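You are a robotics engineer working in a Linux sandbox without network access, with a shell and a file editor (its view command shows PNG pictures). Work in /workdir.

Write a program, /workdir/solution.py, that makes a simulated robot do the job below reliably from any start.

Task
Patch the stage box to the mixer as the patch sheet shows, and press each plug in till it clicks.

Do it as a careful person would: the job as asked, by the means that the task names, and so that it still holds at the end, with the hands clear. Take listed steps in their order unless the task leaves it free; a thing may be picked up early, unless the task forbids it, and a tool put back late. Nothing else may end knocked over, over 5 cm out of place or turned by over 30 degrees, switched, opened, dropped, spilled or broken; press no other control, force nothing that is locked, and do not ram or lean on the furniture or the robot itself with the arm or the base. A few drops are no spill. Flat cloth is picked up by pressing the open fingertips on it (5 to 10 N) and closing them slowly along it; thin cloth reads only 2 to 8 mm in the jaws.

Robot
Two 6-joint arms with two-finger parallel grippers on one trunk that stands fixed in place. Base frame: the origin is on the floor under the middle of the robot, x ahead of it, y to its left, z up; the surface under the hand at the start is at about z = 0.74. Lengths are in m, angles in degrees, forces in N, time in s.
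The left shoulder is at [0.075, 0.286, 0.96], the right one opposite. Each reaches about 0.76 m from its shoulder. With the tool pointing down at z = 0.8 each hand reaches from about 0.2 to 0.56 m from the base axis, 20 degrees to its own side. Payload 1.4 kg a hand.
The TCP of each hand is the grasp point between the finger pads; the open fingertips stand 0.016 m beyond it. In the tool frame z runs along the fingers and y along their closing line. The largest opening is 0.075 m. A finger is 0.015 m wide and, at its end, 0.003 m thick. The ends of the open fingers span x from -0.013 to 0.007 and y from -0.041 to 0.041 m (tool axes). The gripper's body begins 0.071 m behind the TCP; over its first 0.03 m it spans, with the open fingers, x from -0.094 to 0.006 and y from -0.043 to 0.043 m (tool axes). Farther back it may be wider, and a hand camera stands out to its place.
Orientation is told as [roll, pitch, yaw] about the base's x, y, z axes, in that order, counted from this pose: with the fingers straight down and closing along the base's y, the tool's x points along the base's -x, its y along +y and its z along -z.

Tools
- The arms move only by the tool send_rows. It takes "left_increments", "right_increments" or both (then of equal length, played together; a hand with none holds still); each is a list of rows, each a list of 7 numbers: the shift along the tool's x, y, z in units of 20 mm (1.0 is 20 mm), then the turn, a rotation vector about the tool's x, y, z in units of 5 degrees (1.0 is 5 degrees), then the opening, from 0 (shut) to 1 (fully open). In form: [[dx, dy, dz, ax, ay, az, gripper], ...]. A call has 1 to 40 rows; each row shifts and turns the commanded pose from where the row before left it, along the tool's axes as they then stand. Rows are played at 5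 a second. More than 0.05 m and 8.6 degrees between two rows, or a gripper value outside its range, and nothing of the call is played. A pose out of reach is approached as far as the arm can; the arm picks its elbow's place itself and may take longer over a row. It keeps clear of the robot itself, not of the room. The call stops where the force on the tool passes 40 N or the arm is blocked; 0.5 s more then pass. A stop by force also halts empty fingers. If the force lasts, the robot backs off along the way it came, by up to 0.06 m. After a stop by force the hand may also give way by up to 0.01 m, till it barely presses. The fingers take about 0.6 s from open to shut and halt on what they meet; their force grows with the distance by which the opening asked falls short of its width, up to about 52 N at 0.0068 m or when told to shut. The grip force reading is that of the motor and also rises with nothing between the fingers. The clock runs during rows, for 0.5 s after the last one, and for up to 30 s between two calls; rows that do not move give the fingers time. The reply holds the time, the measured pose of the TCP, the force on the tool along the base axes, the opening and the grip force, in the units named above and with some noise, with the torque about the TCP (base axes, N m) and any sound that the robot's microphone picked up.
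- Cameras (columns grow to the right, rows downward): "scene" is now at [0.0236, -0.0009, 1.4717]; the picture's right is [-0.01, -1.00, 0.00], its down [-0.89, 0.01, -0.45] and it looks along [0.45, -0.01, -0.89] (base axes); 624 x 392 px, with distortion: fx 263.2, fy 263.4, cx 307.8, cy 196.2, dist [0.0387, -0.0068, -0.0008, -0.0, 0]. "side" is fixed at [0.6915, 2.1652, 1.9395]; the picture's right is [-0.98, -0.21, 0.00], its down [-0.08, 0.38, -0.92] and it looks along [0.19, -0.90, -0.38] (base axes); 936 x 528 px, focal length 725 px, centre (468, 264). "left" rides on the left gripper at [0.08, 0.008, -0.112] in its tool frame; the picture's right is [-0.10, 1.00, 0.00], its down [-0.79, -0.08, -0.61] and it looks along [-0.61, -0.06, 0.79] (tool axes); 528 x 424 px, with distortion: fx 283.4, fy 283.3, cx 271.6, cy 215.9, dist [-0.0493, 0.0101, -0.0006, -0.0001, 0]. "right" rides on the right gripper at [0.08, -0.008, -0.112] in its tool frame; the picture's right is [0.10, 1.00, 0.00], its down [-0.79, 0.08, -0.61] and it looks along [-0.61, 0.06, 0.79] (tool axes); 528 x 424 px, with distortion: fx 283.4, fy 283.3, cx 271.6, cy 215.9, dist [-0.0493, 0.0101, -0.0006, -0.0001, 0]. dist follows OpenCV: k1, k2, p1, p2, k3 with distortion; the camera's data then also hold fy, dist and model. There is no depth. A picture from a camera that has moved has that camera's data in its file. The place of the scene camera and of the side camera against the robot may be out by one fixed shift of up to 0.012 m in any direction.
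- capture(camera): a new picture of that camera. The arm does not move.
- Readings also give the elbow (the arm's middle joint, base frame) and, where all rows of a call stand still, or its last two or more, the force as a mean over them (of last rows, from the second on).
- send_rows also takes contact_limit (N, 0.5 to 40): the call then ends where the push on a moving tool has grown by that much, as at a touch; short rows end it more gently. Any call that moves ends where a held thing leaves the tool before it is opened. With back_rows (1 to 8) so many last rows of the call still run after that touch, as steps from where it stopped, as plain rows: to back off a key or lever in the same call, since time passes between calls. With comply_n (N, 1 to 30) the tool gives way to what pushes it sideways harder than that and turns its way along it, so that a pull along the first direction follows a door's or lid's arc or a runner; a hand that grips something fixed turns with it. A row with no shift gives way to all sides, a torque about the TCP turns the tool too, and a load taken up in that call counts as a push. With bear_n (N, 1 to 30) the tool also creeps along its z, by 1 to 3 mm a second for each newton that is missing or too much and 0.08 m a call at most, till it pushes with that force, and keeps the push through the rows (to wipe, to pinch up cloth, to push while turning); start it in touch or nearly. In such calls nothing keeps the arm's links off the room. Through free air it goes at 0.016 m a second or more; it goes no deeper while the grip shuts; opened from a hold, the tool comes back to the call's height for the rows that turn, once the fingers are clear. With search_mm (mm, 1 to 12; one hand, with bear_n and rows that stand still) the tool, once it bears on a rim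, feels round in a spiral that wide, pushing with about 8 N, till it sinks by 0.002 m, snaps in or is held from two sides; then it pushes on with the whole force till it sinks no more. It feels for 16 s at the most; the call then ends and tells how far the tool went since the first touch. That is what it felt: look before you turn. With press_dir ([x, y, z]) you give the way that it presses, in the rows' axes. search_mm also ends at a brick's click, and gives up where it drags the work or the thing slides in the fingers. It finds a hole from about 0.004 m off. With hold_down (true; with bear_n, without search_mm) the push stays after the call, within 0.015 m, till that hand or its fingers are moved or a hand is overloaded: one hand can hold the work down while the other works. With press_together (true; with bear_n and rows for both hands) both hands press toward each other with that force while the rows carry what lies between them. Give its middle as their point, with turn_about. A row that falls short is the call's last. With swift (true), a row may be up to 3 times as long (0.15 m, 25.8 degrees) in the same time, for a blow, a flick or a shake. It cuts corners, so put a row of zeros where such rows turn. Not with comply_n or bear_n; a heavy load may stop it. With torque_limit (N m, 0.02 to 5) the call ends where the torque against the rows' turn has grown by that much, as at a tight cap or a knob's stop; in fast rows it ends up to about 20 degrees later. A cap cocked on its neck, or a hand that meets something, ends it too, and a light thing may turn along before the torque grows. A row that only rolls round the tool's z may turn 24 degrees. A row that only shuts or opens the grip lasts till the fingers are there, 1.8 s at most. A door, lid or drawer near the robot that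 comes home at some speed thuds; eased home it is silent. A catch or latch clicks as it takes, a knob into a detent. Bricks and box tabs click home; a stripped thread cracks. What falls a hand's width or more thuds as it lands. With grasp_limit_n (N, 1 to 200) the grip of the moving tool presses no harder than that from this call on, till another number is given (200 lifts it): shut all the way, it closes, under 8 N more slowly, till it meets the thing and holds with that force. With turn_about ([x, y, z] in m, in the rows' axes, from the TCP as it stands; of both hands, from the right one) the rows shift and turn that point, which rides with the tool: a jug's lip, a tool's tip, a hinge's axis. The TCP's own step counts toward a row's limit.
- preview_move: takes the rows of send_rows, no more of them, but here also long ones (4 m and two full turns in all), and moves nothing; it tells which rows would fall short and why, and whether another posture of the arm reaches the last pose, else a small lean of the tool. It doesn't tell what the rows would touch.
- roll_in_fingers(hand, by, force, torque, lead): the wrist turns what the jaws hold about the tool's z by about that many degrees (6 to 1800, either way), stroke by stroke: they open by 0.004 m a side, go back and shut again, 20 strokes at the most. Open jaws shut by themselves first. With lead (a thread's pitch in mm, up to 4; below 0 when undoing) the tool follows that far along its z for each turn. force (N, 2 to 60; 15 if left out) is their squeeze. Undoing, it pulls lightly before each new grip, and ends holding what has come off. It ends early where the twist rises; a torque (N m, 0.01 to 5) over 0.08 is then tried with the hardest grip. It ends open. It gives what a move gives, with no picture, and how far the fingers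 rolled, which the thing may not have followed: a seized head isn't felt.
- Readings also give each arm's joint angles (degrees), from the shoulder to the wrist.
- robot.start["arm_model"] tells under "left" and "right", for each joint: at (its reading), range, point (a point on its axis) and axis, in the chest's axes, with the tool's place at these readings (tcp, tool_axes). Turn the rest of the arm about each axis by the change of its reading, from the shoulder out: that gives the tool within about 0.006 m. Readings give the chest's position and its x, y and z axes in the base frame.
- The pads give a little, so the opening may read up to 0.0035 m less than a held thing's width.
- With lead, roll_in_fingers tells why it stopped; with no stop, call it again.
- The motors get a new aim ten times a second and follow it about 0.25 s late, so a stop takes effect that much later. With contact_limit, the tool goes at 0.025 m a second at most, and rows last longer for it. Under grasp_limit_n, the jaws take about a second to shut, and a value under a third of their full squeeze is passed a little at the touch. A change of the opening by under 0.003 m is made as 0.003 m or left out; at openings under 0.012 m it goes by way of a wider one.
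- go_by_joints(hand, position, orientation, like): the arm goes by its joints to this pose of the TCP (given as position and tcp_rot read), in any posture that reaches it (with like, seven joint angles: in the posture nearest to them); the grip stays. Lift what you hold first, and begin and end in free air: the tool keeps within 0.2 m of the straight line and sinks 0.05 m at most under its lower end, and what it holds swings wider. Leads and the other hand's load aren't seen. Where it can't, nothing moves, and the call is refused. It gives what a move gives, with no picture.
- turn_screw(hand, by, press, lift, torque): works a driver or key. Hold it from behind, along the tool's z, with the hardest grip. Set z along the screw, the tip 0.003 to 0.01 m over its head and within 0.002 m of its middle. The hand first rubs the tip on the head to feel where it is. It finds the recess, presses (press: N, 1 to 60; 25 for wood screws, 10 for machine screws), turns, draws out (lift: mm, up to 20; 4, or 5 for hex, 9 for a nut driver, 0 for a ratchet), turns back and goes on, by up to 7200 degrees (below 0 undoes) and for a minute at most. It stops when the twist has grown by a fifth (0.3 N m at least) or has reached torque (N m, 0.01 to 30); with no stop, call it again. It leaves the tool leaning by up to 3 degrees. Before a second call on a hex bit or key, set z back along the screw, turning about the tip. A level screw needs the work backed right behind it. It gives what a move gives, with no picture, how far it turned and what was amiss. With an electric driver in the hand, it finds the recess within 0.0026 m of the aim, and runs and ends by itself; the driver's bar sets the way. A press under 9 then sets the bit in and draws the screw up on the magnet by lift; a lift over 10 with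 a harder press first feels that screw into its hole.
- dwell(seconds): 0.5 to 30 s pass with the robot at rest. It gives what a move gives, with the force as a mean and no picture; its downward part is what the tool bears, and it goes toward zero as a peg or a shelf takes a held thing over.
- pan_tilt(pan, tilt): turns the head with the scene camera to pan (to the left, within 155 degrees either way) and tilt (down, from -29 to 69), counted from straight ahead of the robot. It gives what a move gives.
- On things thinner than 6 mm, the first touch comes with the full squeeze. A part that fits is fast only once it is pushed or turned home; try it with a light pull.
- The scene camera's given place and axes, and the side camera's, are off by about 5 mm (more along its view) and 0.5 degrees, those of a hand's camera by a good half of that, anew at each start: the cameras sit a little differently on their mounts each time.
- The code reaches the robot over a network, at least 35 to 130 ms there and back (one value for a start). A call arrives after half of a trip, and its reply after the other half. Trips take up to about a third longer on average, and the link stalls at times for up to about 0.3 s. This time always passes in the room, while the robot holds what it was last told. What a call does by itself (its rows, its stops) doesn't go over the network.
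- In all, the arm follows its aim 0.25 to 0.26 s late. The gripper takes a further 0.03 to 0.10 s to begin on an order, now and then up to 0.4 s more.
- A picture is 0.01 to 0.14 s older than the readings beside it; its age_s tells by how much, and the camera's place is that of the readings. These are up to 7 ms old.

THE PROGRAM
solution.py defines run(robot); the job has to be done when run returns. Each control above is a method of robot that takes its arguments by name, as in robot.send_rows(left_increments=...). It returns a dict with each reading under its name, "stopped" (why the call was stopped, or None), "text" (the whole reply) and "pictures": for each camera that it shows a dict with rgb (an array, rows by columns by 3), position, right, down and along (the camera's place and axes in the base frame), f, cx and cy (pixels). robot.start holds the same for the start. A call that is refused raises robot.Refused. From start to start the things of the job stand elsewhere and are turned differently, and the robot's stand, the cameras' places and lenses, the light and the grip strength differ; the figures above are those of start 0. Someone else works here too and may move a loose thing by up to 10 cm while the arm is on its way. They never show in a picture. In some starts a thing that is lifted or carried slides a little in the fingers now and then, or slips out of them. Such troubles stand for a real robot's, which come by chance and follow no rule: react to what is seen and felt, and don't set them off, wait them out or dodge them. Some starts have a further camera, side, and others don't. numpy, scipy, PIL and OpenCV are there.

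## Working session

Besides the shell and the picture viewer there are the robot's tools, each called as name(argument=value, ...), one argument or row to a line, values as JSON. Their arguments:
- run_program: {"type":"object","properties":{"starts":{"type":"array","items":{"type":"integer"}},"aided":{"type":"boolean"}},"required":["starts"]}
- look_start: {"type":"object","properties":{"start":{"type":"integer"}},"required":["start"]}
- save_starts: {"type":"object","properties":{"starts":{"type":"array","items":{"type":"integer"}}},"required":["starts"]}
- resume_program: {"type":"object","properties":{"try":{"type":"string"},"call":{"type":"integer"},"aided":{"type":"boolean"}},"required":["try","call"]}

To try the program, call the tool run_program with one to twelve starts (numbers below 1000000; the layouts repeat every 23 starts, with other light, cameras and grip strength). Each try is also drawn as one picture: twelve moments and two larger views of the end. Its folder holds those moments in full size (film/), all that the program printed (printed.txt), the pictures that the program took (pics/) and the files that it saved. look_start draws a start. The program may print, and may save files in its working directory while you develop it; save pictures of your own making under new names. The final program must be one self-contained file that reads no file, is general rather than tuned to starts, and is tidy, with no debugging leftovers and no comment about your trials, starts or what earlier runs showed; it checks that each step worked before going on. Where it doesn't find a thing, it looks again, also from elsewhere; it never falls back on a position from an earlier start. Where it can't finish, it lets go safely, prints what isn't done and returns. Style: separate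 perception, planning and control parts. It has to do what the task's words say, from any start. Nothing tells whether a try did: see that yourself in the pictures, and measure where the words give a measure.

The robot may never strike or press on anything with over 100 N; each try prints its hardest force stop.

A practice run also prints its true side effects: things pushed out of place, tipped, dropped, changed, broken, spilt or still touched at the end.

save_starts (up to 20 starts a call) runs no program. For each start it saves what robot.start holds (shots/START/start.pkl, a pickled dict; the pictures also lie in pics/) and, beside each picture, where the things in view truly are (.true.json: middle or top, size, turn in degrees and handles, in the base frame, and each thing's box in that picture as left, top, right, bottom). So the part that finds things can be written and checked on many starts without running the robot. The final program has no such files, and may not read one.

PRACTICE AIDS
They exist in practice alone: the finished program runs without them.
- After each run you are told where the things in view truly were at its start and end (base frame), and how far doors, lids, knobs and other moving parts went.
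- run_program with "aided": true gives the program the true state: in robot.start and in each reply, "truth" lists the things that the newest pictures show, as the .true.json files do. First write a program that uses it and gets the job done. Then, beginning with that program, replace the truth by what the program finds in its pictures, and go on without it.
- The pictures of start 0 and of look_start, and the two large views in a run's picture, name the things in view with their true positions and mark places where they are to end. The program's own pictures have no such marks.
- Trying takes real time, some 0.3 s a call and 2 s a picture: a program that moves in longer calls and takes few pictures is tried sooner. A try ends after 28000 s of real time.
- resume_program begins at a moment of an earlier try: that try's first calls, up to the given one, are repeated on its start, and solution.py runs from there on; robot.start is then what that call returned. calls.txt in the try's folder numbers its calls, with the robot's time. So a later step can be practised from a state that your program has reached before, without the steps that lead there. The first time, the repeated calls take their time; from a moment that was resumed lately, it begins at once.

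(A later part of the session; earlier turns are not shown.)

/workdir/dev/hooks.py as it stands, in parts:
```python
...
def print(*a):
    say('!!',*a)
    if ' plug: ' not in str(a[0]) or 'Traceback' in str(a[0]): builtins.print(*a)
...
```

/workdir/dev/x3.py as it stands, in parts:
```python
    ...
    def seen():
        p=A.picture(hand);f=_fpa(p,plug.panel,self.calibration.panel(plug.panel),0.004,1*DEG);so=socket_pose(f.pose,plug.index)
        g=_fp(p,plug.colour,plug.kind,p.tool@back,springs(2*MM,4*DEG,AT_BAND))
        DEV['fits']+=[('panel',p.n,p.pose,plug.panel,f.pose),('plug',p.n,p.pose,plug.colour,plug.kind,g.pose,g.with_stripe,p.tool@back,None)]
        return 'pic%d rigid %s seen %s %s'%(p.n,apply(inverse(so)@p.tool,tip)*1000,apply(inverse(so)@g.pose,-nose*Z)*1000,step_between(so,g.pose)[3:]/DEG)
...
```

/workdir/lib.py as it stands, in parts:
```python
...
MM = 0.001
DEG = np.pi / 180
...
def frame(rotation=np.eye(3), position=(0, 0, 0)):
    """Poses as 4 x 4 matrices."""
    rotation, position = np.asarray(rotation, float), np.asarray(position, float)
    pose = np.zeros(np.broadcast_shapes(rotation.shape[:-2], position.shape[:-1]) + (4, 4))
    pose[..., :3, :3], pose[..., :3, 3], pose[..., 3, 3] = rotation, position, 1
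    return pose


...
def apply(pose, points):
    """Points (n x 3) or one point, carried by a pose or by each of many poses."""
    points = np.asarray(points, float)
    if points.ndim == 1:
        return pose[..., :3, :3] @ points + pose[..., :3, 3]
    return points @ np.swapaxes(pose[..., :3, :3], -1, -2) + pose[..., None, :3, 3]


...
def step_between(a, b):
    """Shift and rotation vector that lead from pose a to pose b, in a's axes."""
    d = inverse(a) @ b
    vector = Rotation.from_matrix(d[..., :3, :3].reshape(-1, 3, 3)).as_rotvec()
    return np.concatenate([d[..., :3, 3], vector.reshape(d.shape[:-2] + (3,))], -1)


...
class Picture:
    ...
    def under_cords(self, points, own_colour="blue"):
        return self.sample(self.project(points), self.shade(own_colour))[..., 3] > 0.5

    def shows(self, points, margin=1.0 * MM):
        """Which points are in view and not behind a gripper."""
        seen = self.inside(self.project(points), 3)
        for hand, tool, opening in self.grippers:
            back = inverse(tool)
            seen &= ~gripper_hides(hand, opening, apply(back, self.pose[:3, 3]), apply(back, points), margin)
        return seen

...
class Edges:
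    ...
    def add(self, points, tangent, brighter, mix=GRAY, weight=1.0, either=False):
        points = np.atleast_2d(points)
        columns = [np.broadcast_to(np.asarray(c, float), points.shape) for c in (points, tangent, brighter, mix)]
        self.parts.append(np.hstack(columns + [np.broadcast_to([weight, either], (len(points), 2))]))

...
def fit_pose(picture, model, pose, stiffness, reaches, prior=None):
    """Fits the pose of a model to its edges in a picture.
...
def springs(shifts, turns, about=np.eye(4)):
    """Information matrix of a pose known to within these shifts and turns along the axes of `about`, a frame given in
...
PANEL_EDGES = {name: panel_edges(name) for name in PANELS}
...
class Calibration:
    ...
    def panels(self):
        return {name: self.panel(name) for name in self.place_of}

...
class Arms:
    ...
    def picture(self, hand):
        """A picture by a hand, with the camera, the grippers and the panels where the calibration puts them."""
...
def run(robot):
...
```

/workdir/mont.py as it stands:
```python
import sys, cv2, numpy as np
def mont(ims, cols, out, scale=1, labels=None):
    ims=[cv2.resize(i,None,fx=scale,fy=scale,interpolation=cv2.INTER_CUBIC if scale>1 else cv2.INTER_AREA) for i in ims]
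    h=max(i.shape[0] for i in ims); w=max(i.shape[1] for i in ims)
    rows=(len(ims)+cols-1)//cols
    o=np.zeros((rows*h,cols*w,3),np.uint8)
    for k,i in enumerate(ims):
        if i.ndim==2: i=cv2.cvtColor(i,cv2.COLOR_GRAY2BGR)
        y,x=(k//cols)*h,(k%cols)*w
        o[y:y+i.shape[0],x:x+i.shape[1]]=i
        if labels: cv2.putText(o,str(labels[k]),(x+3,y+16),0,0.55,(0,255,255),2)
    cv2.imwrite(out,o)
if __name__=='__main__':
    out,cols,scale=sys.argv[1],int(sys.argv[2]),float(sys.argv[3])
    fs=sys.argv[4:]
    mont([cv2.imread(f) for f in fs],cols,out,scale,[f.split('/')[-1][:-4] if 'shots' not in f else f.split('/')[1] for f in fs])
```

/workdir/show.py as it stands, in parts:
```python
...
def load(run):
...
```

```bash
cd /workdir && sed -n 745,860p runs/040_start110/log.txt | grep -v "settle\|study_grasp" | cut -c1-170
```

```text
 pic195 left fit green male share 0.92 n61 sc3.9 fr0.29 st1 [-0.6 -0.2  0.4 -0.2 -0.7 -1. ] 
 pic196 left fit green male share 0.95 n56 sc3.5 fr0.47 st1 [-0.1 -0.9 -1.  -0.2 -0.1  0.7] 
> insert green male plug call1581 t1854 cpu120
 pic197 left fit green male share 0.90 n57 sc3.3 fr0.68 st1 [ 0.5 -0.2 -0.6 -0.1  0.3 -1. ] 
 > try_socket green male plug call1592 t1868 cpu121
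  pic198 left fit green male share 0.92 n55 sc3.2 fr0.52 st1 [ 0.8 -0.1 -0.8  0.1  0.8 -0.1] 
  pic198 mixer share 0.49 n87/179 [ 6.2 -1.5 -4.2 -2.4 -2.  -0.2]
  sight_socket tip [-2.4 -1.1 28.9] tilt [2.  2.3 0.2] F [ 0.8 -0.2  0.2]
  pic199 left fit green male share 0.88 n53 sc3.2 fr0.36 st1 [-0.5  0.1  0.3  0.1  0.2 -0.4] 
  pic199 mixer share 0.44 n81/183 [-0.7  1.7  2.1 -1.9  1.6 -0.1]
  pic199 mixer share 0.21 n41/199 [ 1.7 -3.5 -4.3  0.8  3.3 -0.2]
  sight_socket tip [ 0.1 -0.1  9. ] tilt [ 0.1  0.3 -0.1] F [-1.9  3.5  0.4]
  pic200 left fit green male share 0.88 n52 sc3.2 fr0.36 st1 [-1.1  0.3  0.2  0.4  1.4 -0. ] 
  pic200 mixer share 0.51 n90/178 [-3.4  2.3  3.9 -0.1  2.7  1.6]
  pic200 mixer share 0.21 n41/197 [ 3.1 -3.9 -3.4  0.1 -0.8 -0.4]
  sight_socket tip [11.7 -4.5 -1.6] tilt [-2.  -3.7 -2. ] F [-1.6  0.5  8.3]
  follow lag [ 5.4 -4.  -4.6] F [-3.2  4.4  0.1]
  pic201 left fit green male share 0.88 n52 sc3.2 fr0.46 st1 [ 0.4 -0.  -0.  -0.1 -0.9  0.1] 
  pic201 mixer share 0.45 n87/192 [-0.3  1.  -0.2  0.   1.   1.3]
  pic201 mixer share 0.34 n65/192 [ 0.8  1.9 -0.3  1.6  4.6  2.9]
  sight_socket tip [-4.9  4.   2.6] tilt [0.4 1.4 0.5] F [-1.1  0.6  0.2]
  pic202 left fit green male share 0.89 n52 sc3.2 fr0.43 st1 [-0.2  0.   0.1  0.   0.1 -0. ] 
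  pic202 mixer share 0.49 n93/191 [ 1.7  2.2  0.1 -0.   0.8  1.6]
  pic202 mixer share 0.52 n94/181 [-2.1 -0.5  0.6 -0.2  3.1  1.5]
  sight_socket tip [ 4.   0.5 -2.2] tilt [ 0.4 -1.9 -0.1] F [ 4.3 -5.7  3.7]
  press 3N [ 2.4 -0.1 10.8  0.  -0.5  0.2]
  pic203 left fit green male share 0.91 n54 sc3.2 fr0.45 st1 [ 0.1  0.  -0.1  0.  -0.1 -0.1] 
  pic203 mixer share 0.46 n90/194 [ 0.1  1.9 -0.7  0.1  1.   1.5]
  pic203 mixer share 0.52 n95/183 [-2.1 -0.3  0.4 -0.1  3.7  1.3]
  sight_socket tip [ 3.8  0.3 -2.1] tilt [ 0.1 -1.2  0.2] F [-1.9  1.5  5.9]
  press 8N [ 0.8 -0.7 10.4  0.1 -0.4  0. ]
  pic204 left fit green male share 0.89 n53 sc3.2 fr0.46 st1 [ 0.   0.  -0.  -0.   0.1  0.1] 
  pic204 mixer share 0.48 n91/188 [-4.1  0.5  1.  -2.   2.1 -0.7]
  pic204 mixer share 0.52 n96/183 [-2.3 -0.4  0.2  0.   3.8  1.1]
  sight_socket tip [ 3.6  0.3 -2. ] tilt [ 0.  -1.   0.5] F [ 1.2 -1.4  9.1]
  press 0N [ 2.7 -0.3 11.4 -0.1 -0.5  0.3]
  follow lag [-2.1  3.2 -7.9] F [ 0.7 -0.1  0.2]
 > try_socket green male plug call1632 t1904 cpu123
  pic205 left fit green male share 0.91 n53 sc3.2 fr0.52 st1 [ 0.4 -0.  -0.4  0.1  0.5 -0.1] 
  pic205 mixer share 0.47 n92/196 [ 0.5  1.2  0.2 -0.1  1.   1.4]
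  sight_socket tip [-6.2  5.1  6.1] tilt [1.3 3.3 0.2] F [ 0.7 -0.1  0.2]
  pic206 left fit green male share 0.90 n54 sc3.2 fr0.48 st1 [-0.3 -0.   0.3 -0.  -0.2 -0.2] 
  pic206 mixer share 0.48 n92/192 [ 1.6  2.3  0.2 -0.1  0.9  1.6]
  sight_socket tip [-1.2  0.4  6.7] tilt [ 0.2  0.1 -0.3] F [ 1.5 -2.6  0.5]
  pic207 left fit green male share 0.91 n54 sc3.2 fr0.43 st1 [ 0.2  0.  -0.2  0.   0.3  0.1] 
  pic207 mixer share 0.47 n88/186 [ 0.2  0.9  0.  -0.1  1.1  1.4]
  pic207 mixer share 0.48 n86/180 [-4.4 -2.1  0.2 -0.8  3.4  0.7]
  sight_socket tip [1.  1.5 2.2] tilt [0.1 0.2 0.2] F [ 0.8 -1.6  1.1]
  pic208 left fit green male share 0.89 n53 sc3.2 fr0.44 st1 [-0.3  0.1  0.2 -0.   0.1  0.2] 
  pic208 mixer share 0.48 n91/188 [ 0.3  1.  -0.2  0.   1.   1.5]
  pic208 mixer share 0.50 n90/181 [-3.3 -0.1  0.7 -0.1  3.2  1.3]
  sight_socket tip [ 4.9 -0.  -2.3] tilt [ 0.1 -2.1  0.2] F [-1.2  2.9 -0.2]
  pic209 left fit green male share 0.88 n52 sc3.2 fr0.49 st1 [ 0.  -0.   0.2 -0.1 -0.8  0.1] 
  pic209 mixer share 0.48 n95/200 [ 2.1  1.9  0.3 -0.2  0.8  1.5]
  sight_socket tip [-6.4 -1.4  6.1] tilt [-0.1  1.6  0.1] F [ 4.2 -6.2 -0.6]
  press 3N [ 0.9 -1.8 15.5 -0.4 -0.2 -0.2]
  pic210 left fit green male share 0.90 n54 sc3.2 fr0.41 st1 [ 0.1 -0.1 -0.3  0.2  0.8 -0.6] 
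  pic210 mixer share 0.52 n93/181 [-4.5  1.7  4.1 -0.   2.8  1.3]
  pic210 mixer share 0.32 n60/188 [-6.9  1.9  4.6  3.  -0.   2.3]
  sight_socket tip [ 7.2 -1.8 -2.2] tilt [-0.3 -1.4 -0.6] F [-0.5  0.   2.7]
  press 8N [ 0.4 -1.4 15.1 -0.3 -0.2 -0.1]
  pic211 left fit green male share 0.92 n55 sc3.2 fr0.39 st1 [ 0.2  0.  -0.2 -0.   0.3  0.3] 
  pic211 mixer share 0.96 n173/181 [ 0.3 -4.7 -0.9  0.2  0.5  1.4]
  sight_socket tip [2.2 5.1 1.5] tilt [-0.4  1.2 -0.3] F [ 1.2 -0.8  8.9]
  press 0N [ 1.7 -3.2 17.  -0.6 -0.5  0.1]
 > try_socket green male plug call1663 t1930 cpu124
  pic212 left fit green male share 0.94 n56 sc3.2 fr0.46 st1 [-0.2  0.   0.2 -0.1 -0.1  0.1] 
  pic212 mixer share 0.47 n90/192 [ 2.1  2.3  0.2 -0.   0.8  1.6]
  sight_socket tip [-0.  -0.1  5.9] tilt [ 0.1  1.1 -0.2] F [-0.7  0.2 -0.2]
  pic213 left fit green male share 0.87 n52 sc3.2 fr0.47 st1 [-0.1 -0.1  0.1  0.  -0.2 -0.4] 
  pic213 mixer share 0.47 n88/188 [ 1.1  1.4  0.3 -0.1  0.8  1.5]
  sight_socket tip [0.8 1.2 7.4] tilt [ 0.3 -0.1 -0.2] F [-1.3  0.9  0.6]
  pic214 left fit green male share 0.95 n55 sc3.2 fr0.41 st1 [-0.4 -0.1  0.3  0.  -0.  -0.4] 
  pic214 mixer share 0.47 n88/188 [ 2.   2.4  0.1 -0.1  0.9  1.7]
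  pic214 mixer share 0.50 n91/180 [-3.7  0.9  0.2 -0.1  3.   1.6]
  sight_socket tip [ 5.6 -1.  -1.8] tilt [ 0.1 -2.2 -0.5] F [ 1.5 -2.1  0.8]
  pic215 left fit green male share 0.91 n54 sc3.2 fr0.48 st1 [ 0.4  0.  -0.2 -0.1 -0.   0.4] 
  pic215 mixer share 0.49 n95/195 [ 1.8  2.5 -0.1 -0.   0.9  1.6]
  sight_socket tip [-3.6  0.3  8.1] tilt [-0.2  2.   0.5] F [-1.4  1.5  0.3]
  pic216 left fit green male share 0.88 n52 sc3.2 fr0.40 st1 [-0.1 -0.  -0.1  0.   0.5 -0.2] 
  pic216 mixer share 0.47 n88/187 [ 0.4  1.2  0.1 -0.1  1.1  1.5]
  pic216 mixer share 0.21 n39/188 [-1.5 -2.5 -0.7 -1.8 -0.8 -2.4]
```

```bash
cd /workdir && cat show.py; cat t74.py; grep -n "fit_panel" src/*.py
```

```text
"""python3 show.py RUN pics... [-s scale] [-c cols] [-z (crop round the fit)] [-r raw]"""
from lib import *
import pickle,sys,glob,json
from mont import mont
def load(run):
    d=glob.glob(f'runs/{int(run):03d}_start*')[0] if str(run).isdigit() else glob.glob(f'runs/{run}*')[0]
    L=pickle.load(open(d+'/log.pkl','rb'))
    files=sorted((f for f in glob.glob(d+'/pics/*.png') if not f.split('/')[-1].startswith('000')),key=lambda f:int(f.split('/')[-1].split('_')[0]))
    files=[f for f in files if f.endswith(('left.png','right.png'))]
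    def pic(n):
        f=files[n-1];j=json.load(open(f[:-4]+'.json'));m=L['pics'][n]
        p=Picture(dict(rgb=cv2.imread(f)[...,::-1],f=m['focal'][0],fy=m['focal'][1],cx=m['centre'][0],cy=m['centre'][1],dist=m['distortion'],right=X,down=Y,along=Z,position=np.zeros(3)))
        p.pose,p.grippers,p.hand,p.read,p.n=m['pose'],m['grippers'],m['hand'],m['read'],n;p.tool=p.grippers[0][1];p.panels=m.get('panels') or {k:([v]+[f[4] for f in L['fits'] if f[0]=='panel' and f[3]==k and f[1]<=n])[-1] for k,v in L['panels'].items()}
        return p
    return L,pic,d
def dots(im,px,sc,col):
    for q in px: cv2.circle(im,tuple(int(round(x)) for x in np.clip((q+.5)*sc-.5,-50,5000)),1,col,-1)
if __name__=='__main__':
    a=sys.argv[2:];opt=lambda k,d:float(a.pop(a.index(k)+1)) if k in a else d
    sc=opt('-s',1.5);cols=int(opt('-c',2));zoom='-z' in a;raw='-r' in a
    ns=[]
    for x in a:
        if x[0]!='-': ns+=list(range(int(x.split(':')[0]),int(x.split(':')[-1])+1))
    L,pic,d=load(sys.argv[1]);ims=[]
    for n in ns:
        p=pic(n);im=cv2.resize(np.ascontiguousarray(p.rgb[...,::-1]),None,fx=sc,fy=sc,interpolation=cv2.INTER_CUBIC);c=np.array([264,150])
        for f in L['fits']:
            if f[1]!=n: continue
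            p.pose=f[2]
            if f[0]=='plug':
                if not raw: dots(im,p.project(apply(f[5],plug_edges(p,f[5],f[3],f[4],f[6])[:,:3])),sc,(255,0,255))
                if f[7] is not None:
                    c=p.project(apply(f[7],20*MM*Z))
                    if not raw: dots(im,p.project(apply(f[7],np.linspace(-.011,.057,8)[:,None]*Z)),sc,(0,255,255))
            elif not raw: dots(im,p.project(apply(f[4],PANEL_EDGES[f[3]][:,:3])),sc,(0,255,0))
        if zoom:
            x,y=(np.clip(c,(110,110),(418,314))*sc).astype(int);r=int(110*sc);im=im[y-r:y+r,x-r:x+r]
        ims.append(im)
    mont(ims,cols,'v/a.png',1,[f'{n} {L["pics"][n]["hand"]}' for n in ns])
from show import *
import lib35
from multiprocessing import Pool
np.set_printoptions(precision=1,suppress=True)
def one(run):
    L,pic,d=load(run);n=0;t=[0,0]
    for f in L['fits']:
        if f[0]!='plug' or f[7] is None: continue
        p=pic(f[1]);p.pose=f[2];nose=not(f[7][2,2]>.95 and f[7][2,3]<.84)
        t0=time.process_time();a=lib35.fit_plug(p,f[3],f[4],f[7],f[8],nose);t1=time.process_time();b=fit_plug(p,f[3],f[4],f[7],f[8],nose);n+=1;t[0]+=t1-t0;t[1]+=time.process_time()-t1
        s=step_between(a.pose,b.pose)*np.r_[[1000]*3,[1/DEG]*3]
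        if a.good()!=b.good() or (a.good() and (a.with_stripe!=b.with_stripe or abs(s[:3]).max()>1.5)): print(run[9:],f[1],f[3],f[4][0],*['%d s%.2f n%.0f st%d'%(x.good(),x.share,x.count,x.with_stripe) for x in (a,b)],s[:3],round(s[5]),'z%.0f'%(f[7][2,3]*1000))
    return n,t
import time
if __name__=='__main__': print(Pool(2).map(one,['035_start%s'%s for s in sys.argv[1:]]))
src/30_panels.py:97:def fit_panel(picture, name, pose, shift_spread, turn_spread):
src/30_panels.py:111:        return max((fit_panel(picture, name, pose, spread, 4 * DEG) for pose in poses), key=lambda fit: fit.merit)
src/30_panels.py:124:    return any(fit_panel(picture, name, fit.pose @ shift(y=k * SOCKET_PITCH), 2 * MM, 0.7 * DEG).merit > fit.merit + 12 for k in (-1, 1))
src/80_job.py:210:            fit = fit_panel(picture, name, self.calibration.panel(name), 5 * MM, 2 * DEG)
src/80_job.py:306:            panel = fit_panel(picture, name, self.calibration.panel(name), 5 * MM, 0.7 * DEG)
src/80_job.py:544:        fit = fit_panel(picture, plug.panel, panel, 3.5 * MM, 0.7 * DEG)
src/80_job.py:547:            fit = max(fit, fit_panel(picture, plug.panel, under_tip, 3.5 * MM, 1.5 * DEG), key=lambda fit: fit.merit)
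```

```bash
cd /workdir && sed -n 325,385p runs/040_start131/log.txt | grep -v "settle\|study_grasp" | cut -c1-170; echo ......; sed -n 636,672p runs/040_start131/log.txt | cut -c1-170
```

```text
  pic88 right fit yellow female share 0.88 n55 sc3.4 fr0.20 st1 [-0.1 -0.  -0.1  0.   0.4 -0.3] 
  pic88 stage box share 0.96 n171/179 [-0.1 -2.8 -1.6 -0.3  0.2 -0.4]
  sight_socket tip [ 0.8 -0.9  8.6] tilt [-0.1  0.5 -0.4] F [-0.7 -0.5 -0.1]
  pic89 right fit yellow female share 0.87 n55 sc3.5 fr0.17 st1 [-0.1  0.   0.  -0.   0.1  0.3] 
  pic89 stage box share 0.95 n165/173 [-1.7 -1.4 -2.1 -0.3  0.3 -0.1]
  sight_socket tip [ 3.1 -0.3  4.4] tilt [ 0.2 -0.3  0. ] F [0.8 0.4 3.2]
  pic90 right fit yellow female share 0.93 n59 sc3.8 fr0.17 st1 [-0.3 -0.2  0.2 -0.2 -0.1 -0.2] 
  pic90 stage box share 0.95 n165/173 [-2.3 -1.1 -2.6 -0.3  0.4 -0.1]
  sight_socket tip [2.4 0.1 5.3] tilt [ 0.2 -0.6 -0.7] F [ 0.7 -1.   2.9]
  pic91 right fit yellow female share 0.95 n60 sc3.3 fr0.18 st1 [-0.5 -0.   0.6  0.  -0.3  0.1] 
  pic91 stage box share 0.94 n179/190 [-0.3 -3.7 -2.2 -0.6  0.3 -0.3]
  sight_socket tip [-1.7  8.9  3.2] tilt [ 1.9 -0.2  0.1] F [-1.6 -0.7  3.1]
  follow lag [-0.5  7.1  3.8] F [-0.2  1.9  4.6]
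  press 3N [-2.3  8.  11.6  1.4 -0.   0.6]
  pic92 right fit yellow female share 0.87 n54 sc3.4 fr0.17 st1 [-0.3  0.2  0.3  0.3  0.5  0.2] 
  pic92 stage box share 0.94 n182/193 [-0.4 -4.2 -2.6 -0.7  0.4 -0.3]
  sight_socket tip [-2.6  8.8  1.6] tilt [1.8 0.5 0.8] F [-1.5  1.4  5.9]
  press 8N [-3.1  7.6 11.   1.3  0.1  0.7]
  pic93 right fit yellow female share 0.92 n57 sc3.4 fr0.17 st1 [-0.2 -0.   0.  -0.   0.5 -0.1] 
  pic93 stage box share 0.24 n46/194 [-2.8 -3.1  0.1  0.7  1.1 -0.5]
  pic93 stage box share 0.56 n102/182 [-5.5 -2.2  2.7 -0.8  4.8 -0.2]
  sight_socket tip [ 5.7  2.3 -3.9] tilt [ 1.8 -3.3  0.7] F [ 0.5  3.2 12.7]
  > drive_home yellow female plug call609 t740 cpu64
   press 10N [-4.   7.2 10.   1.5 -0.   0.7]
   #611 right {} t742 F [-1.9  0.7 20.5] w 0.0182   []
   press 14N [-5.3  6.6  8.7  1.1 -0.1  0.8]
   #612 right {} t744 F [-2.6  0.6 25.2] w 0.0182   []
   press 18N [-7.5  4.6  6.   0.7  0.2  1. ]
   #613 right {} t745 F [-0.2  3.  26.7] w 0.0182   []
   press 22N [-8.9  3.3  0.6  0.3  0.4  0.9]
   #614 right {} t746 F [-3.3 -1.6 28.3] w 0.0182   []
   press 26N [-9.4  2.7 -1.1  0.1  0.6  0.9]
   #615 right {} t747 F [-4.3 -1.1 31.6] w 0.0182   []
   press 30N [-9.9  2.1 -2.3  0.1  0.7  0.8]
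   #616 right {} t749 F [-2.9 -2.2 -1.5] w 0.0182 STOP stopped in row 3 (right hand): the arm was blocked; the commanded pose is now the measured one ['stopped in row 3 (
   press 34N [ 0.7 10.7 12.2  2.2 -2.3  0.2]
   #617 right {} t753 F [-2.6 -2.6 -0.7] w 0.0182 STOP stopped in row 17 (right hand): the force on the tool passed its limit at 40 N (the readings are from after the sto
   press 38N [ 5.4 13.5 14.2  2.4 -3.6  0.4]
   press 0N [ 3.5  9.7 10.9  1.6 -1.3  0.3]
   pic94 right fit yellow female share 0.89 n54 sc3.7 fr0.16 st1 [ 0.2 -0.   1.6 -0.1 -0.2 -0. ] 
   pic94 stage box share 0.94 n170/180 [-0.  -3.3 -1.7 -0.4  0.3 -0.5]
   sight_socket tip [2.5 9.8 1.4] tilt [ 1.7 -0.5  0.6] F [-0.9  1.7  1.6]
  press 0N [-1.4  4.5 12.5  0.3 -0.1  0.3]
 > try_socket yellow female plug call622 t757 cpu65
  pic95 right fit yellow female share 0.88 n54 sc3.7 fr0.22 st1 [ 0.2  0.1 -0.2  0.2  0.2 -0. ] 
  pic95 stage box share 0.96 n176/184 [ 0.  -2.9 -1.5 -0.3  0.2 -0.4]
  sight_socket tip [-1.3  0.3  7. ] tilt [-0.   1.2  0.3] F [ 0.2  0.4 -2.1]
  pic96 right fit yellow female share 0.90 n55 sc3.7 fr0.21 st1 [-0.4 -0.1  0.3 -0.1 -0.4 -0.3] 
......
 study_grasp left N-2 b-142 f61 w18.2
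 pic160 right fit blue male share 0.82 n65 sc2.9 fr0.34 st1 [ 3.   3.6  4.8  3.4 -1.9 -0.2] 
 settle [-0.7  1.3  0.1 -0.1 -0.1 -0.2]
 pic161 right fit blue male share 0.78 n63 sc3.0 fr0.35 st1 [-0.8 -1.6  0.8  0.7 -1.   0.4] 
 settle [-0.8 -0.6 -0.2 -0.1  0.2  0.3]
 grip w3.2
!! blue male plug: the right hand missed the blue male plug
> recover blue male plug call1143 t1373 cpu111
> hand_over blue male plug call1164 t1394 cpu111
 next_hand_over R34 b32 f45 at [ 514.   75. 1006.] gap 12
 pic162 left fit blue male share 0.80 n54 sc2.7 fr0.50 st1 [ -0.4  -0.8  -0.3 -18.    6.5   0.5] 
 study_grasp left N-0 b-160 f53 w18.2
!! blue male plug: the right hand cannot reach its place
> recover blue male plug call1168 t1401 cpu113
> hand_over blue male plug call1168 t1401 cpu114
 next_hand_over R34 b32 f45 at [ 331.  251. 1056.] gap 10
 pic163 left fit blue male share 0.87 n57 sc2.4 fr0.49 st1 [ 0.7  1.1  1.2  0.4 -0.6  0.6] 
 study_grasp left N-1 b-160 f51 w18.2
 pic164 right fit blue male share 0.76 n60 sc2.0 fr0.42 st1 [-1.1  2.2  2.8  0.6  0.7 -7. ] 
 settle [ 0.3  0.2 -1.2  0.2 -0.1 -0. ]
 pic165 right fit blue male share 0.72 n57 sc2.1 fr0.45 st1 [ 0.4  2.2 -0.6  0.4 -0.1  5.2] 
 settle [-0.2 -0.4 -0.2  0.1 -0.1 -0.4]
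 pic166 right fit blue male share 0.88 n69 sc3.4 fr0.48 st1 [ 0.9  0.5 -0.1  1.2 -1.5  2.5] 
 study_grasp right R35 b31 f45 w20.6
> insert blue male plug call1201 t1446 cpu117
 follow lag [-0.8  8.3  5.8] F [-5.9 -6.9 -1.4]
 pic167 right fit blue male share 0.85 n64 sc2.7 fr0.68 st1 [-2.8 -3.7  0.4 -4.6  3.7 -1.3] 
 study_grasp right R35 b36 f47 w20.3
 follow lag [-2.   5.4  6.2] F [-0.1  0.2  0.7]
 > try_socket blue male plug call1216 t1466 cpu118
  pic168 right fit blue male share 0.81 n59 sc3.0 fr0.56 st1 [-0.1 -0.5 -0.2 -0.2 -0.4  0.5] 
  study_grasp right R36 b36 f47 w20.6
  pic168 mixer share 0.96 n41/43 [ 1.  -2.1  0.8 -0.4  0.5 -0.8]
  sight_socket tip [-3.7  5.3 21.9] tilt [ 1.4 -0.8  1.3] F [-0.1  0.2  0.7]
  follow lag [-0.1 -6.4 -4.8] F [-0.8  0.1  0.8]
  settle [ 5.2 -2.7  0.9  0.4  1.   0. ]
!! blue male plug: the blue male plug is not in the right hand
```

```bash
cd /workdir && cat > t75.py <<'EOF'
from show import *
import re,time
from multiprocessing import Pool
np.set_printoptions(precision=1,suppress=True)
def fit_from(picture,name,pose,start,shift_spread,turn_spread):
    def model(at):
        edges = PANEL_EDGES[name]
        points, on_knob = apply(at, edges[:, :3]), edges[:, 2] > 5 * MM
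        return edges[picture.shows(points, 2 * MM) & (on_knob | ~picture.under_cords(points))]
    return fit_pose(picture, model, start, springs(shift_spread, turn_spread), (9, 6, 4, 3, 2, 2),pose)
def one(run):
    L,pic,d=load(run);out=[];txt=open(d+'/log.txt').read().split('\n');seen=set();N=0;T=0
    for i,l in enumerate(txt):
        m=re.match(r' *pic(\d+) (mixer|stage box) share ([\d.]+)',l)
        if not m or not any('sight_socket' in x for x in txt[i+1:i+4]) or int(m[1]) in seen: continue
        n=int(m[1]);seen.add(n);N+=1
        if float(m[3])>=0.8: continue
        if run=='040_start110' and n>215 and n%6: continue
        p=pic(n);name=m[2];pose=p.panels[name]
        t0=time.process_time()
        f0=fit_from(p,name,pose,pose,3.5*MM,.7*DEG)
        res=[]
        for r in (5,10):
            fs=[fit_from(p,name,pose,frame(position=r*MM*w)@pose,3.5*MM,.7*DEG) for w in (X,-X,Y,-Y,Z,-Z)]
            res.append(max(fs,key=lambda f:f.merit))
        T+=time.process_time()-t0
        out.append('%s %d %s '%(run[9:],n,name[0])+' | '.join('%.2f n%.0f %s'%(f.share,f.count,step_between(pose,f.pose)[:3]*1000) for f in [f0]+res))
    return out,N,T
if __name__=='__main__':
    R=Pool(2).map(one,[d.split('/')[1] for d in sorted(glob.glob('runs/040_*'))])
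    for o,N,T in R: print('\n'.join(o),N,round(T/max(len(o),1)/13,3))
EOF
python3 t75.py
```

```text
 59 0.0
107 97 s 0.78 n132 [-0.2  0.  -1.3] | 0.78 n132 [-0.2  0.  -1.3] | 0.77 n128 [-1.9  2.9 -0.4]
107 98 s 0.79 n138 [-0.5  0.5 -1.7] | 0.79 n138 [-0.5  0.5 -1.7] | 0.60 n101 [-6.6 12.2  1.6]
107 99 s 0.79 n141 [-1.   0.2 -2. ] | 0.80 n141 [-1.1  0.2 -2. ] | 0.60 n104 [-7.  12.   1.2]
107 100 s 0.52 n86 [-2.1 -1.3 -4.5] | 0.80 n137 [-2.   0.2 -3. ] | 0.80 n137 [-2.   0.2 -3. ]
107 101 s 0.28 n45 [ 5.1  1.2 -3.4] | 0.81 n125 [-4.4  0.5 -5.4] | 0.81 n126 [-4.4  0.5 -5.4]
107 102 s 0.78 n141 [-1.1 -0.9 -1.2] | 0.78 n141 [-1.1 -0.9 -1.2] | 0.78 n140 [-2.9  2.1 -0.3]
107 104 s 0.77 n135 [ 0.1  1.1 -2. ] | 0.78 n135 [ 0.1  1.1 -1.9] | 0.78 n133 [-1.7  4.  -1.1]
107 105 s 0.79 n141 [-1.   0.5 -2. ] | 0.80 n142 [-1.1  0.5 -2. ] | 0.79 n140 [-2.8  3.4 -1.1]
107 106 s 0.79 n141 [-1.7  0.  -2.5] | 0.79 n142 [-1.7  0.  -2.5] | 0.79 n142 [-1.8  0.1 -2.4]
107 107 s 0.52 n89 [-3.1 -2.2 -4.5] | 0.79 n142 [-2.3  0.2 -3.5] | 0.79 n142 [-2.3  0.2 -3.5]
107 108 s 0.24 n39 [-6.4  3.4  2.1] | 0.49 n81 [-4.7 -1.9 -8.1] | 0.79 n131 [-5.3  1.1 -6.6]
107 113 s 0.77 n139 [ 0.6  3.9 -3.4] | 0.77 n139 [ 0.6  3.9 -3.4] | 0.76 n135 [-1.1  6.7 -2.5]
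107 114 s 0.47 n87 [ 11.5 -14.5 -12.5] | 0.78 n142 [-0.4  4.2 -4.6] | 0.77 n139 [-2.2  7.1 -3.6]
107 115 s 0.17 n31 [-1.5 -0.9 -0.4] | 0.78 n138 [-2.7  5.4 -7.2] | 0.78 n138 [-2.7  5.4 -7.2]
107 118 s 0.78 n132 [-1.6 -0.7 -1.9] | 0.78 n132 [-1.6 -0.7 -1.9] | 0.79 n133 [-1.6 -0.7 -1.9]
107 120 s 0.79 n143 [-1.4 -0.4 -1.3] | 0.81 n146 [-2.8  2.4 -0.6] | 0.79 n144 [-1.4 -0.5 -1.3]
107 121 s 0.79 n146 [-2.4 -0.2 -2.7] | 0.81 n147 [-3.9  2.6 -2. ] | 0.81 n147 [-3.8  2.5 -2. ]
107 122 s 0.28 n51 [ 4.1  2.2 -3.1] | 0.80 n145 [-4.4  0.9 -5.3] | 0.79 n144 [-4.4  0.9 -5.3] 73 0.018
110 59 s 0.50 n86 [ 2.8  1.8 -4.3] | 0.97 n163 [-1.7  1.9 -3.7] | 0.68 n115 [-1.7  1.9 -3.5]
110 178 m 0.51 n91 [-3.8  5.   6. ] | 0.94 n168 [ 2.2 -5.9  1.1] | 0.95 n170 [ 2.2 -5.9  1.1]
110 179 m 0.53 n95 [-4.3  6.6  7.2] | 0.96 n176 [ 2.2 -5.7  1.3] | 0.96 n177 [ 2.2 -5.7  1.3]
110 181 m 0.51 n89 [-2.8  3.8  5.7] | 0.96 n166 [ 2.2 -6.1  1.8] | 0.96 n166 [ 2.2 -6.1  1.8]
110 182 m 0.50 n87 [-4.8  5.3  6. ] | 0.95 n165 [ 1.7 -6.   0.9] | 0.95 n165 [ 1.7 -6.   0.9]
110 184 m 0.53 n94 [-2.6  4.   5.8] | 0.96 n172 [ 2.4 -6.   1.6] | 0.96 n172 [ 2.4 -6.   1.6]
110 186 m 0.53 n94 [-2.1  1.2  4.2] | 0.95 n166 [ 1.2 -4.8  1.6] | 0.95 n166 [ 1.2 -4.8  1.6]
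110 187 m 0.50 n86 [-5.8  6.   6.6] | 0.94 n164 [ 1.2 -5.3  0.9] | 0.94 n164 [ 1.2 -5.3  0.9]
110 198 m 0.49 n87 [ 6.2 -1.5 -4.2] | 0.99 n174 [ 2.  -4.4  0.5] | 0.98 n173 [ 2.  -4.4  0.5]
110 199 m 0.44 n81 [-0.7  1.7  2.1] | 0.96 n173 [ 1.9 -4.8  0.2] | 0.96 n173 [ 1.9 -4.8  0.2]
110 200 m 0.51 n90 [-3.4  2.3  3.9] | 0.96 n171 [ 1.8 -4.8 -0.4] | 0.96 n171 [ 1.8 -4.8 -0.4]
110 201 m 0.45 n87 [-0.3  1.  -0.2] | 0.97 n177 [-0.4 -6.3  0.4] | 0.97 n177 [-0.4 -6.3  0.4]
110 202 m 0.49 n93 [1.7 2.2 0.1] | 0.97 n175 [ 1.7 -5.1  0.5] | 0.97 n175 [ 1.7 -5.1  0.5]
110 203 m 0.46 n90 [ 0.1  1.9 -0.7] | 0.97 n175 [ 0.2 -5.4 -0.3] | 0.97 n175 [ 0.2 -5.4 -0.3]
110 204 m 0.48 n91 [-4.1  0.5  1. ] | 0.97 n177 [-1.6 -5.9 -1.1] | 0.97 n178 [-1.6 -5.9 -1.1]
110 205 m 0.47 n92 [0.5 1.2 0.2] | 0.96 n177 [ 0.4 -6.1  0.8] | 0.96 n176 [ 0.4 -6.1  0.8]
110 206 m 0.48 n92 [1.6 2.3 0.2] | 0.97 n176 [ 1.6 -5.   0.7] | 0.98 n177 [ 1.6 -5.   0.7]
110 207 m 0.47 n88 [0.2 0.9 0. ] | 0.97 n174 [ 0.2 -6.3  0.6] | 0.97 n175 [ 0.2 -6.3  0.6]
110 208 m 0.48 n91 [ 0.3  1.  -0.2] | 0.98 n176 [ 0.3 -6.3  0.3] | 0.98 n176 [ 0.3 -6.3  0.3]
110 209 m 0.48 n95 [2.1 1.9 0.3] | 0.95 n180 [ 2.  -5.3  1. ] | 0.95 n180 [ 2.  -5.3  1. ]
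110 210 m 0.52 n93 [-4.5  1.7  4.1] | 0.97 n175 [ 0.8 -5.  -0.4] | 0.97 n175 [ 0.8 -5.  -0.4]
110 212 m 0.47 n90 [2.1 2.3 0.2] | 0.97 n178 [ 2.2 -5.   0.7] | 0.97 n178 [ 2.2 -5.   0.7]
110 213 m 0.47 n88 [1.1 1.4 0.3] | 0.97 n173 [ 1.1 -5.8  0.8] | 0.97 n173 [ 1.1 -5.8  0.8]
110 214 m 0.47 n88 [2.  2.4 0.1] | 0.97 n174 [ 2.  -4.8  0.6] | 0.97 n174 [ 2.  -4.8  0.6]
110 215 m 0.49 n95 [ 1.8  2.5 -0.1] | 0.98 n180 [ 1.8 -4.7  0.4] | 0.98 n180 [ 1.8 -4.7  0.4]
110 216 m 0.47 n88 [0.4 1.2 0.1] | 0.97 n172 [ 0.4 -6.1  0.7] | 0.97 n172 [ 0.4 -6.1  0.7]
110 222 m 0.48 n89 [0.3 0.9 0.2] | 0.98 n173 [ 0.3 -6.4  0.7] | 0.98 n173 [ 0.3 -6.4  0.7]
110 228 m 0.47 n88 [0.5 1.3 0.3] | 0.96 n171 [ 0.6 -6.1  0.7] | 0.96 n170 [ 0.6 -6.1  0.7]
110 234 m 0.47 n87 [ 1.5  2.2 -0.1] | 0.98 n175 [ 1.5 -5.   0.4] | 0.97 n174 [ 1.5 -5.   0.4]
110 246 m 0.45 n86 [ 0.5  1.7 -0.2] | 0.97 n178 [ 0.5 -5.6  0.2] | 0.97 n178 [ 0.5 -5.6  0.2]
110 252 m 0.46 n89 [1.8 2.1 0.2] | 0.97 n177 [ 1.7 -5.2  0.7] | 0.95 n176 [ 1.7 -5.2  0.7]
110 258 m 0.47 n88 [ 2.2  2.2 -0.1] | 0.97 n173 [ 2.2 -5.   0.4] | 0.98 n175 [ 2.2 -5.   0.4]
110 264 m 0.48 n88 [-0.1  0.8  0.3] | 0.96 n167 [-0.  -6.5  0.8] | 0.96 n167 [-0.  -6.5  0.8]
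110 270 m 0.39 n70 [1.4 1.8 0.3] | 0.93 n156 [ 1.5 -5.5  0.3] | 0.93 n156 [ 1.5 -5.5  0.3]
110 276 m 0.45 n80 [ 1.6  1.9 -0.5] | 0.93 n152 [ 1.6 -5.4 -0.2] | 0.93 n152 [ 1.6 -5.4 -0.2]
110 282 m 0.44 n87 [1.1 1.6 0. ] | 0.94 n177 [ 1.  -5.6  0.6] | 0.95 n177 [ 1.  -5.6  0.6]
110 288 m 0.43 n80 [1.1 1.5 0.5] | 0.96 n167 [ 1.2 -5.8  0.8] | 0.98 n169 [ 1.2 -5.8  0.8]
110 294 m 0.46 n84 [0.3 0.8 0. ] | 0.95 n159 [ 0.2 -6.4  0.5] | 0.95 n159 [ 0.2 -6.4  0.5]
110 300 m 0.43 n84 [2.  2.2 0.3] | 0.95 n177 [ 2.  -5.1  0.6] | 0.95 n177 [ 2.  -5.2  0.6]
110 306 m 0.47 n86 [1.  1.2 0.5] | 0.96 n168 [ 1. -6.  1.] | 0.96 n168 [ 1. -6.  1.]
110 312 m 0.45 n82 [2.1 1.8 0.3] | 0.96 n158 [ 2.  -5.4  0.7] | 0.97 n159 [ 2.  -5.4  0.7]
110 318 m 0.43 n78 [0.2 1.  0.6] | 0.96 n162 [ 0.3 -6.4  0.7] | 0.96 n163 [ 0.3 -6.4  0.7] 182 0.017
123 59 s 0.23 n39 [1.2 1.  1.1] | 0.94 n163 [-2.1  3.4 -4.6] | 0.94 n163 [-2.   3.4 -4.6]
123 119 s 0.26 n40 [0.5 1.2 0.1] | 0.94 n143 [-4.   1.3 -4.9] | 0.94 n143 [-4.   1.3 -4.9] 52 0.015
124 69 s 0.31 n81 [ 7.   6.6 -5.3] | 0.87 n218 [-2.2  0.7 -3.4] | 0.87 n218 [-2.2  0.7 -3.4]
124 115 s 0.24 n45 [-0.7  2.2  0.5] | 0.85 n155 [-2.4  1.5 -5.3] | 0.85 n155 [-2.4  1.5 -5.3] 53 0.019
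127 114 s 0.23 n42 [-0.7  2.9 -0.9] | 0.84 n146 [-2.5  1.9 -5.5] | 0.85 n146 [-2.6  1.8 -5.4]
127 133 m 0.45 n102 [ 2.6  0.8 -0.6] | 0.98 n213 [-2.1  0.8 -3.1] | 0.42 n82 [-5.2 -8.6 -0.3] 54 0.017
131 49 s 0.40 n56 [ 2.4 -1.8 -3. ] | 0.89 n114 [-2.5 -2.3 -2.1] | 0.58 n71 [ -5.6 -12.4  -0.6]
131 50 s 0.18 n28 [ 0.3 -0.2  2.5] | 0.91 n122 [-2.9 -3.2 -3.3] | 0.91 n122 [-2.8 -3.1 -3.4]
131 93 s 0.24 n46 [-2.8 -3.1  0.1] | 0.94 n182 [-1.6 -4.8 -3.6] | 0.52 n90 [-9.  -1.4  3.1]
131 99 s 0.39 n78 [ 0.1 -3.2 -3.4] | 0.95 n186 [-1.6 -2.9 -3.1] | 0.50 n91 [-6.6 -1.3  1.9]
131 184 m 0.43 n69 [ 1.   1.9 -1.2] | 0.98 n133 [-4.8  1.8 -1. ] | 0.98 n133 [-4.8  1.8 -1. ]
131 185 m 0.43 n69 [-0.6  2.3 -1.4] | 0.98 n134 [-6.3  2.3 -1.3] | 0.98 n134 [-6.3  2.3 -1.3]
131 186 m 0.41 n82 [-0.1  2.5 -1.8] | 0.98 n181 [-5.9  2.5 -1.7] | 0.98 n181 [-5.9  2.5 -1.7]
131 187 m 0.75 n143 [-0.7  0.1  0.7] | 0.75 n143 [-0.7  0.1  0.7] | 0.38 n70 [-0.5 -7.5  0.6]
131 188 m 0.73 n136 [-2.3 -2.  -0.6] | 0.74 n137 [-2.3 -2.  -0.6] | 0.39 n77 [-0.4 -0.2 -5. ]
131 189 m 0.79 n139 [-1.1 -0.2  0.5] | 0.79 n138 [-1.1 -0.2  0.5] | 0.68 n121 [-0.9 -0.2  0.3]
131 190 m 0.79 n138 [-2.  -1.5 -0.1] | 0.81 n140 [-2.  -1.5 -0.1] | 0.81 n140 [-2.  -1.5 -0.1]
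131 191 m 0.78 n136 [-2.4 -1.6 -0.3] | 0.78 n136 [-2.4 -1.6 -0.3] | 0.70 n124 [-2.3 -1.7 -0.4]
131 193 m 0.77 n133 [-2.  -2.7 -1.5] | 0.78 n134 [-2.  -2.7 -1.6] | 0.42 n70 [-2.1 -9.9 -1.1]
131 194 m 0.77 n130 [-2.4 -1.6 -0.5] | 0.77 n130 [-2.4 -1.6 -0.5] | 0.78 n130 [-2.4 -1.6 -0.5] 77 0.017
90 39 s 0.22 n33 [ 0.5 -0.  -0.1] | 0.92 n141 [-2.   2.2 -5.5] | 0.93 n142 [-2.   2.1 -5.6]
90 72 s 0.42 n62 [ 2.1 -1.4 -4.5] | 0.95 n135 [-2.1 -1.7 -3.9] | 0.95 n135 [-2.1 -1.7 -3.9]
90 117 s 0.27 n56 [-1.8  2.8  0.7] | 0.84 n172 [-2.3  1.4 -5. ] | 0.83 n172 [-2.3  1.4 -5. ]
90 145 m 0.39 n60 [ 2.9 -0.9 -2.7] | 0.93 n126 [-2.8 -1.1 -3.1] | 0.94 n127 [-2.8 -1.1 -3.1] 57 0.016
92 133 s 0.23 n48 [ 4.3  2.4 -2.1] | 0.91 n185 [-2.5  2.6 -5.2] | 0.91 n184 [-2.4  2.6 -5.2]
92 147 s 0.25 n46 [-2.   3.9  0.4] | 0.84 n158 [-4.   2.  -5.2] | 0.84 n158 [-4.   2.  -5.2]
92 199 m 0.45 n56 [ 0.9  0.3 -0.8] | 0.98 n112 [-3.9  0.3 -2.7] | 0.98 n112 [-3.9  0.3 -2.7] 92 0.016
94 31 s 0.42 n64 [ 0.8  0.5 -3.4] | 0.91 n135 [-2.7  0.7 -3. ] | 0.91 n135 [-2.7  0.7 -3. ]
94 179 s 0.43 n53 [ 0.5 -0.9 -2.8] | 0.96 n114 [-3.2 -0.8 -2.6] | 0.96 n114 [-3.2 -0.8 -2.6]
94 214 s 0.42 n90 [ 1.9 -0.3 -3.7] | 0.96 n200 [-2.4 -0.5 -3.2] | 0.69 n143 [-1.9 -0.5 -2.4]
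94 228 s 0.34 n86 [-0.1  4.7 -2.1] | 0.87 n226 [-1.5  1.9 -4.2] | 0.87 n226 [-1.5  1.9 -4.2]
94 233 s 0.50 n130 [ 2.1 -1.5 -5.2] | 0.84 n219 [-1.6  0.7 -4. ] | 0.83 n218 [-1.6  0.7 -4. ]
94 262 s 0.40 n62 [ 1.1  0.6 -3.1] | 0.93 n141 [-2.8  0.9 -2.9] | 0.93 n141 [-2.8  0.9 -2.9] 176 0.019
97 35 s 0.44 n75 [ 2.6  0.6 -4. ] | 0.94 n158 [-2.2  0.5 -3.4] | 0.95 n159 [-2.2  0.5 -3.4]
97 80 m 0.45 n70 [ 1.6  1.  -2.3] | 0.94 n141 [-2.3  2.  -2.5] | 0.27 n41 [ 3.4  9.6 -2.5]
97 124 s 0.21 n38 [ 8.7  3.6 -3. ] | 0.83 n136 [-2.5  2.2 -4.4] | 0.83 n136 [-2.5  2.2 -4.4] 67 0.017
99 108 s 0.55 n142 [-1.4 -9.7 -5.2] | 0.83 n215 [-0.3  3.5 -6.2] | 0.82 n214 [-0.3  3.5 -6.2]
99 122 m 0.49 n122 [-0.1 -0.7 -3. ] | 0.92 n217 [-2.6  0.1 -2.9] | 0.92 n215 [-2.6  0.1 -2.9] 53 0.02
```

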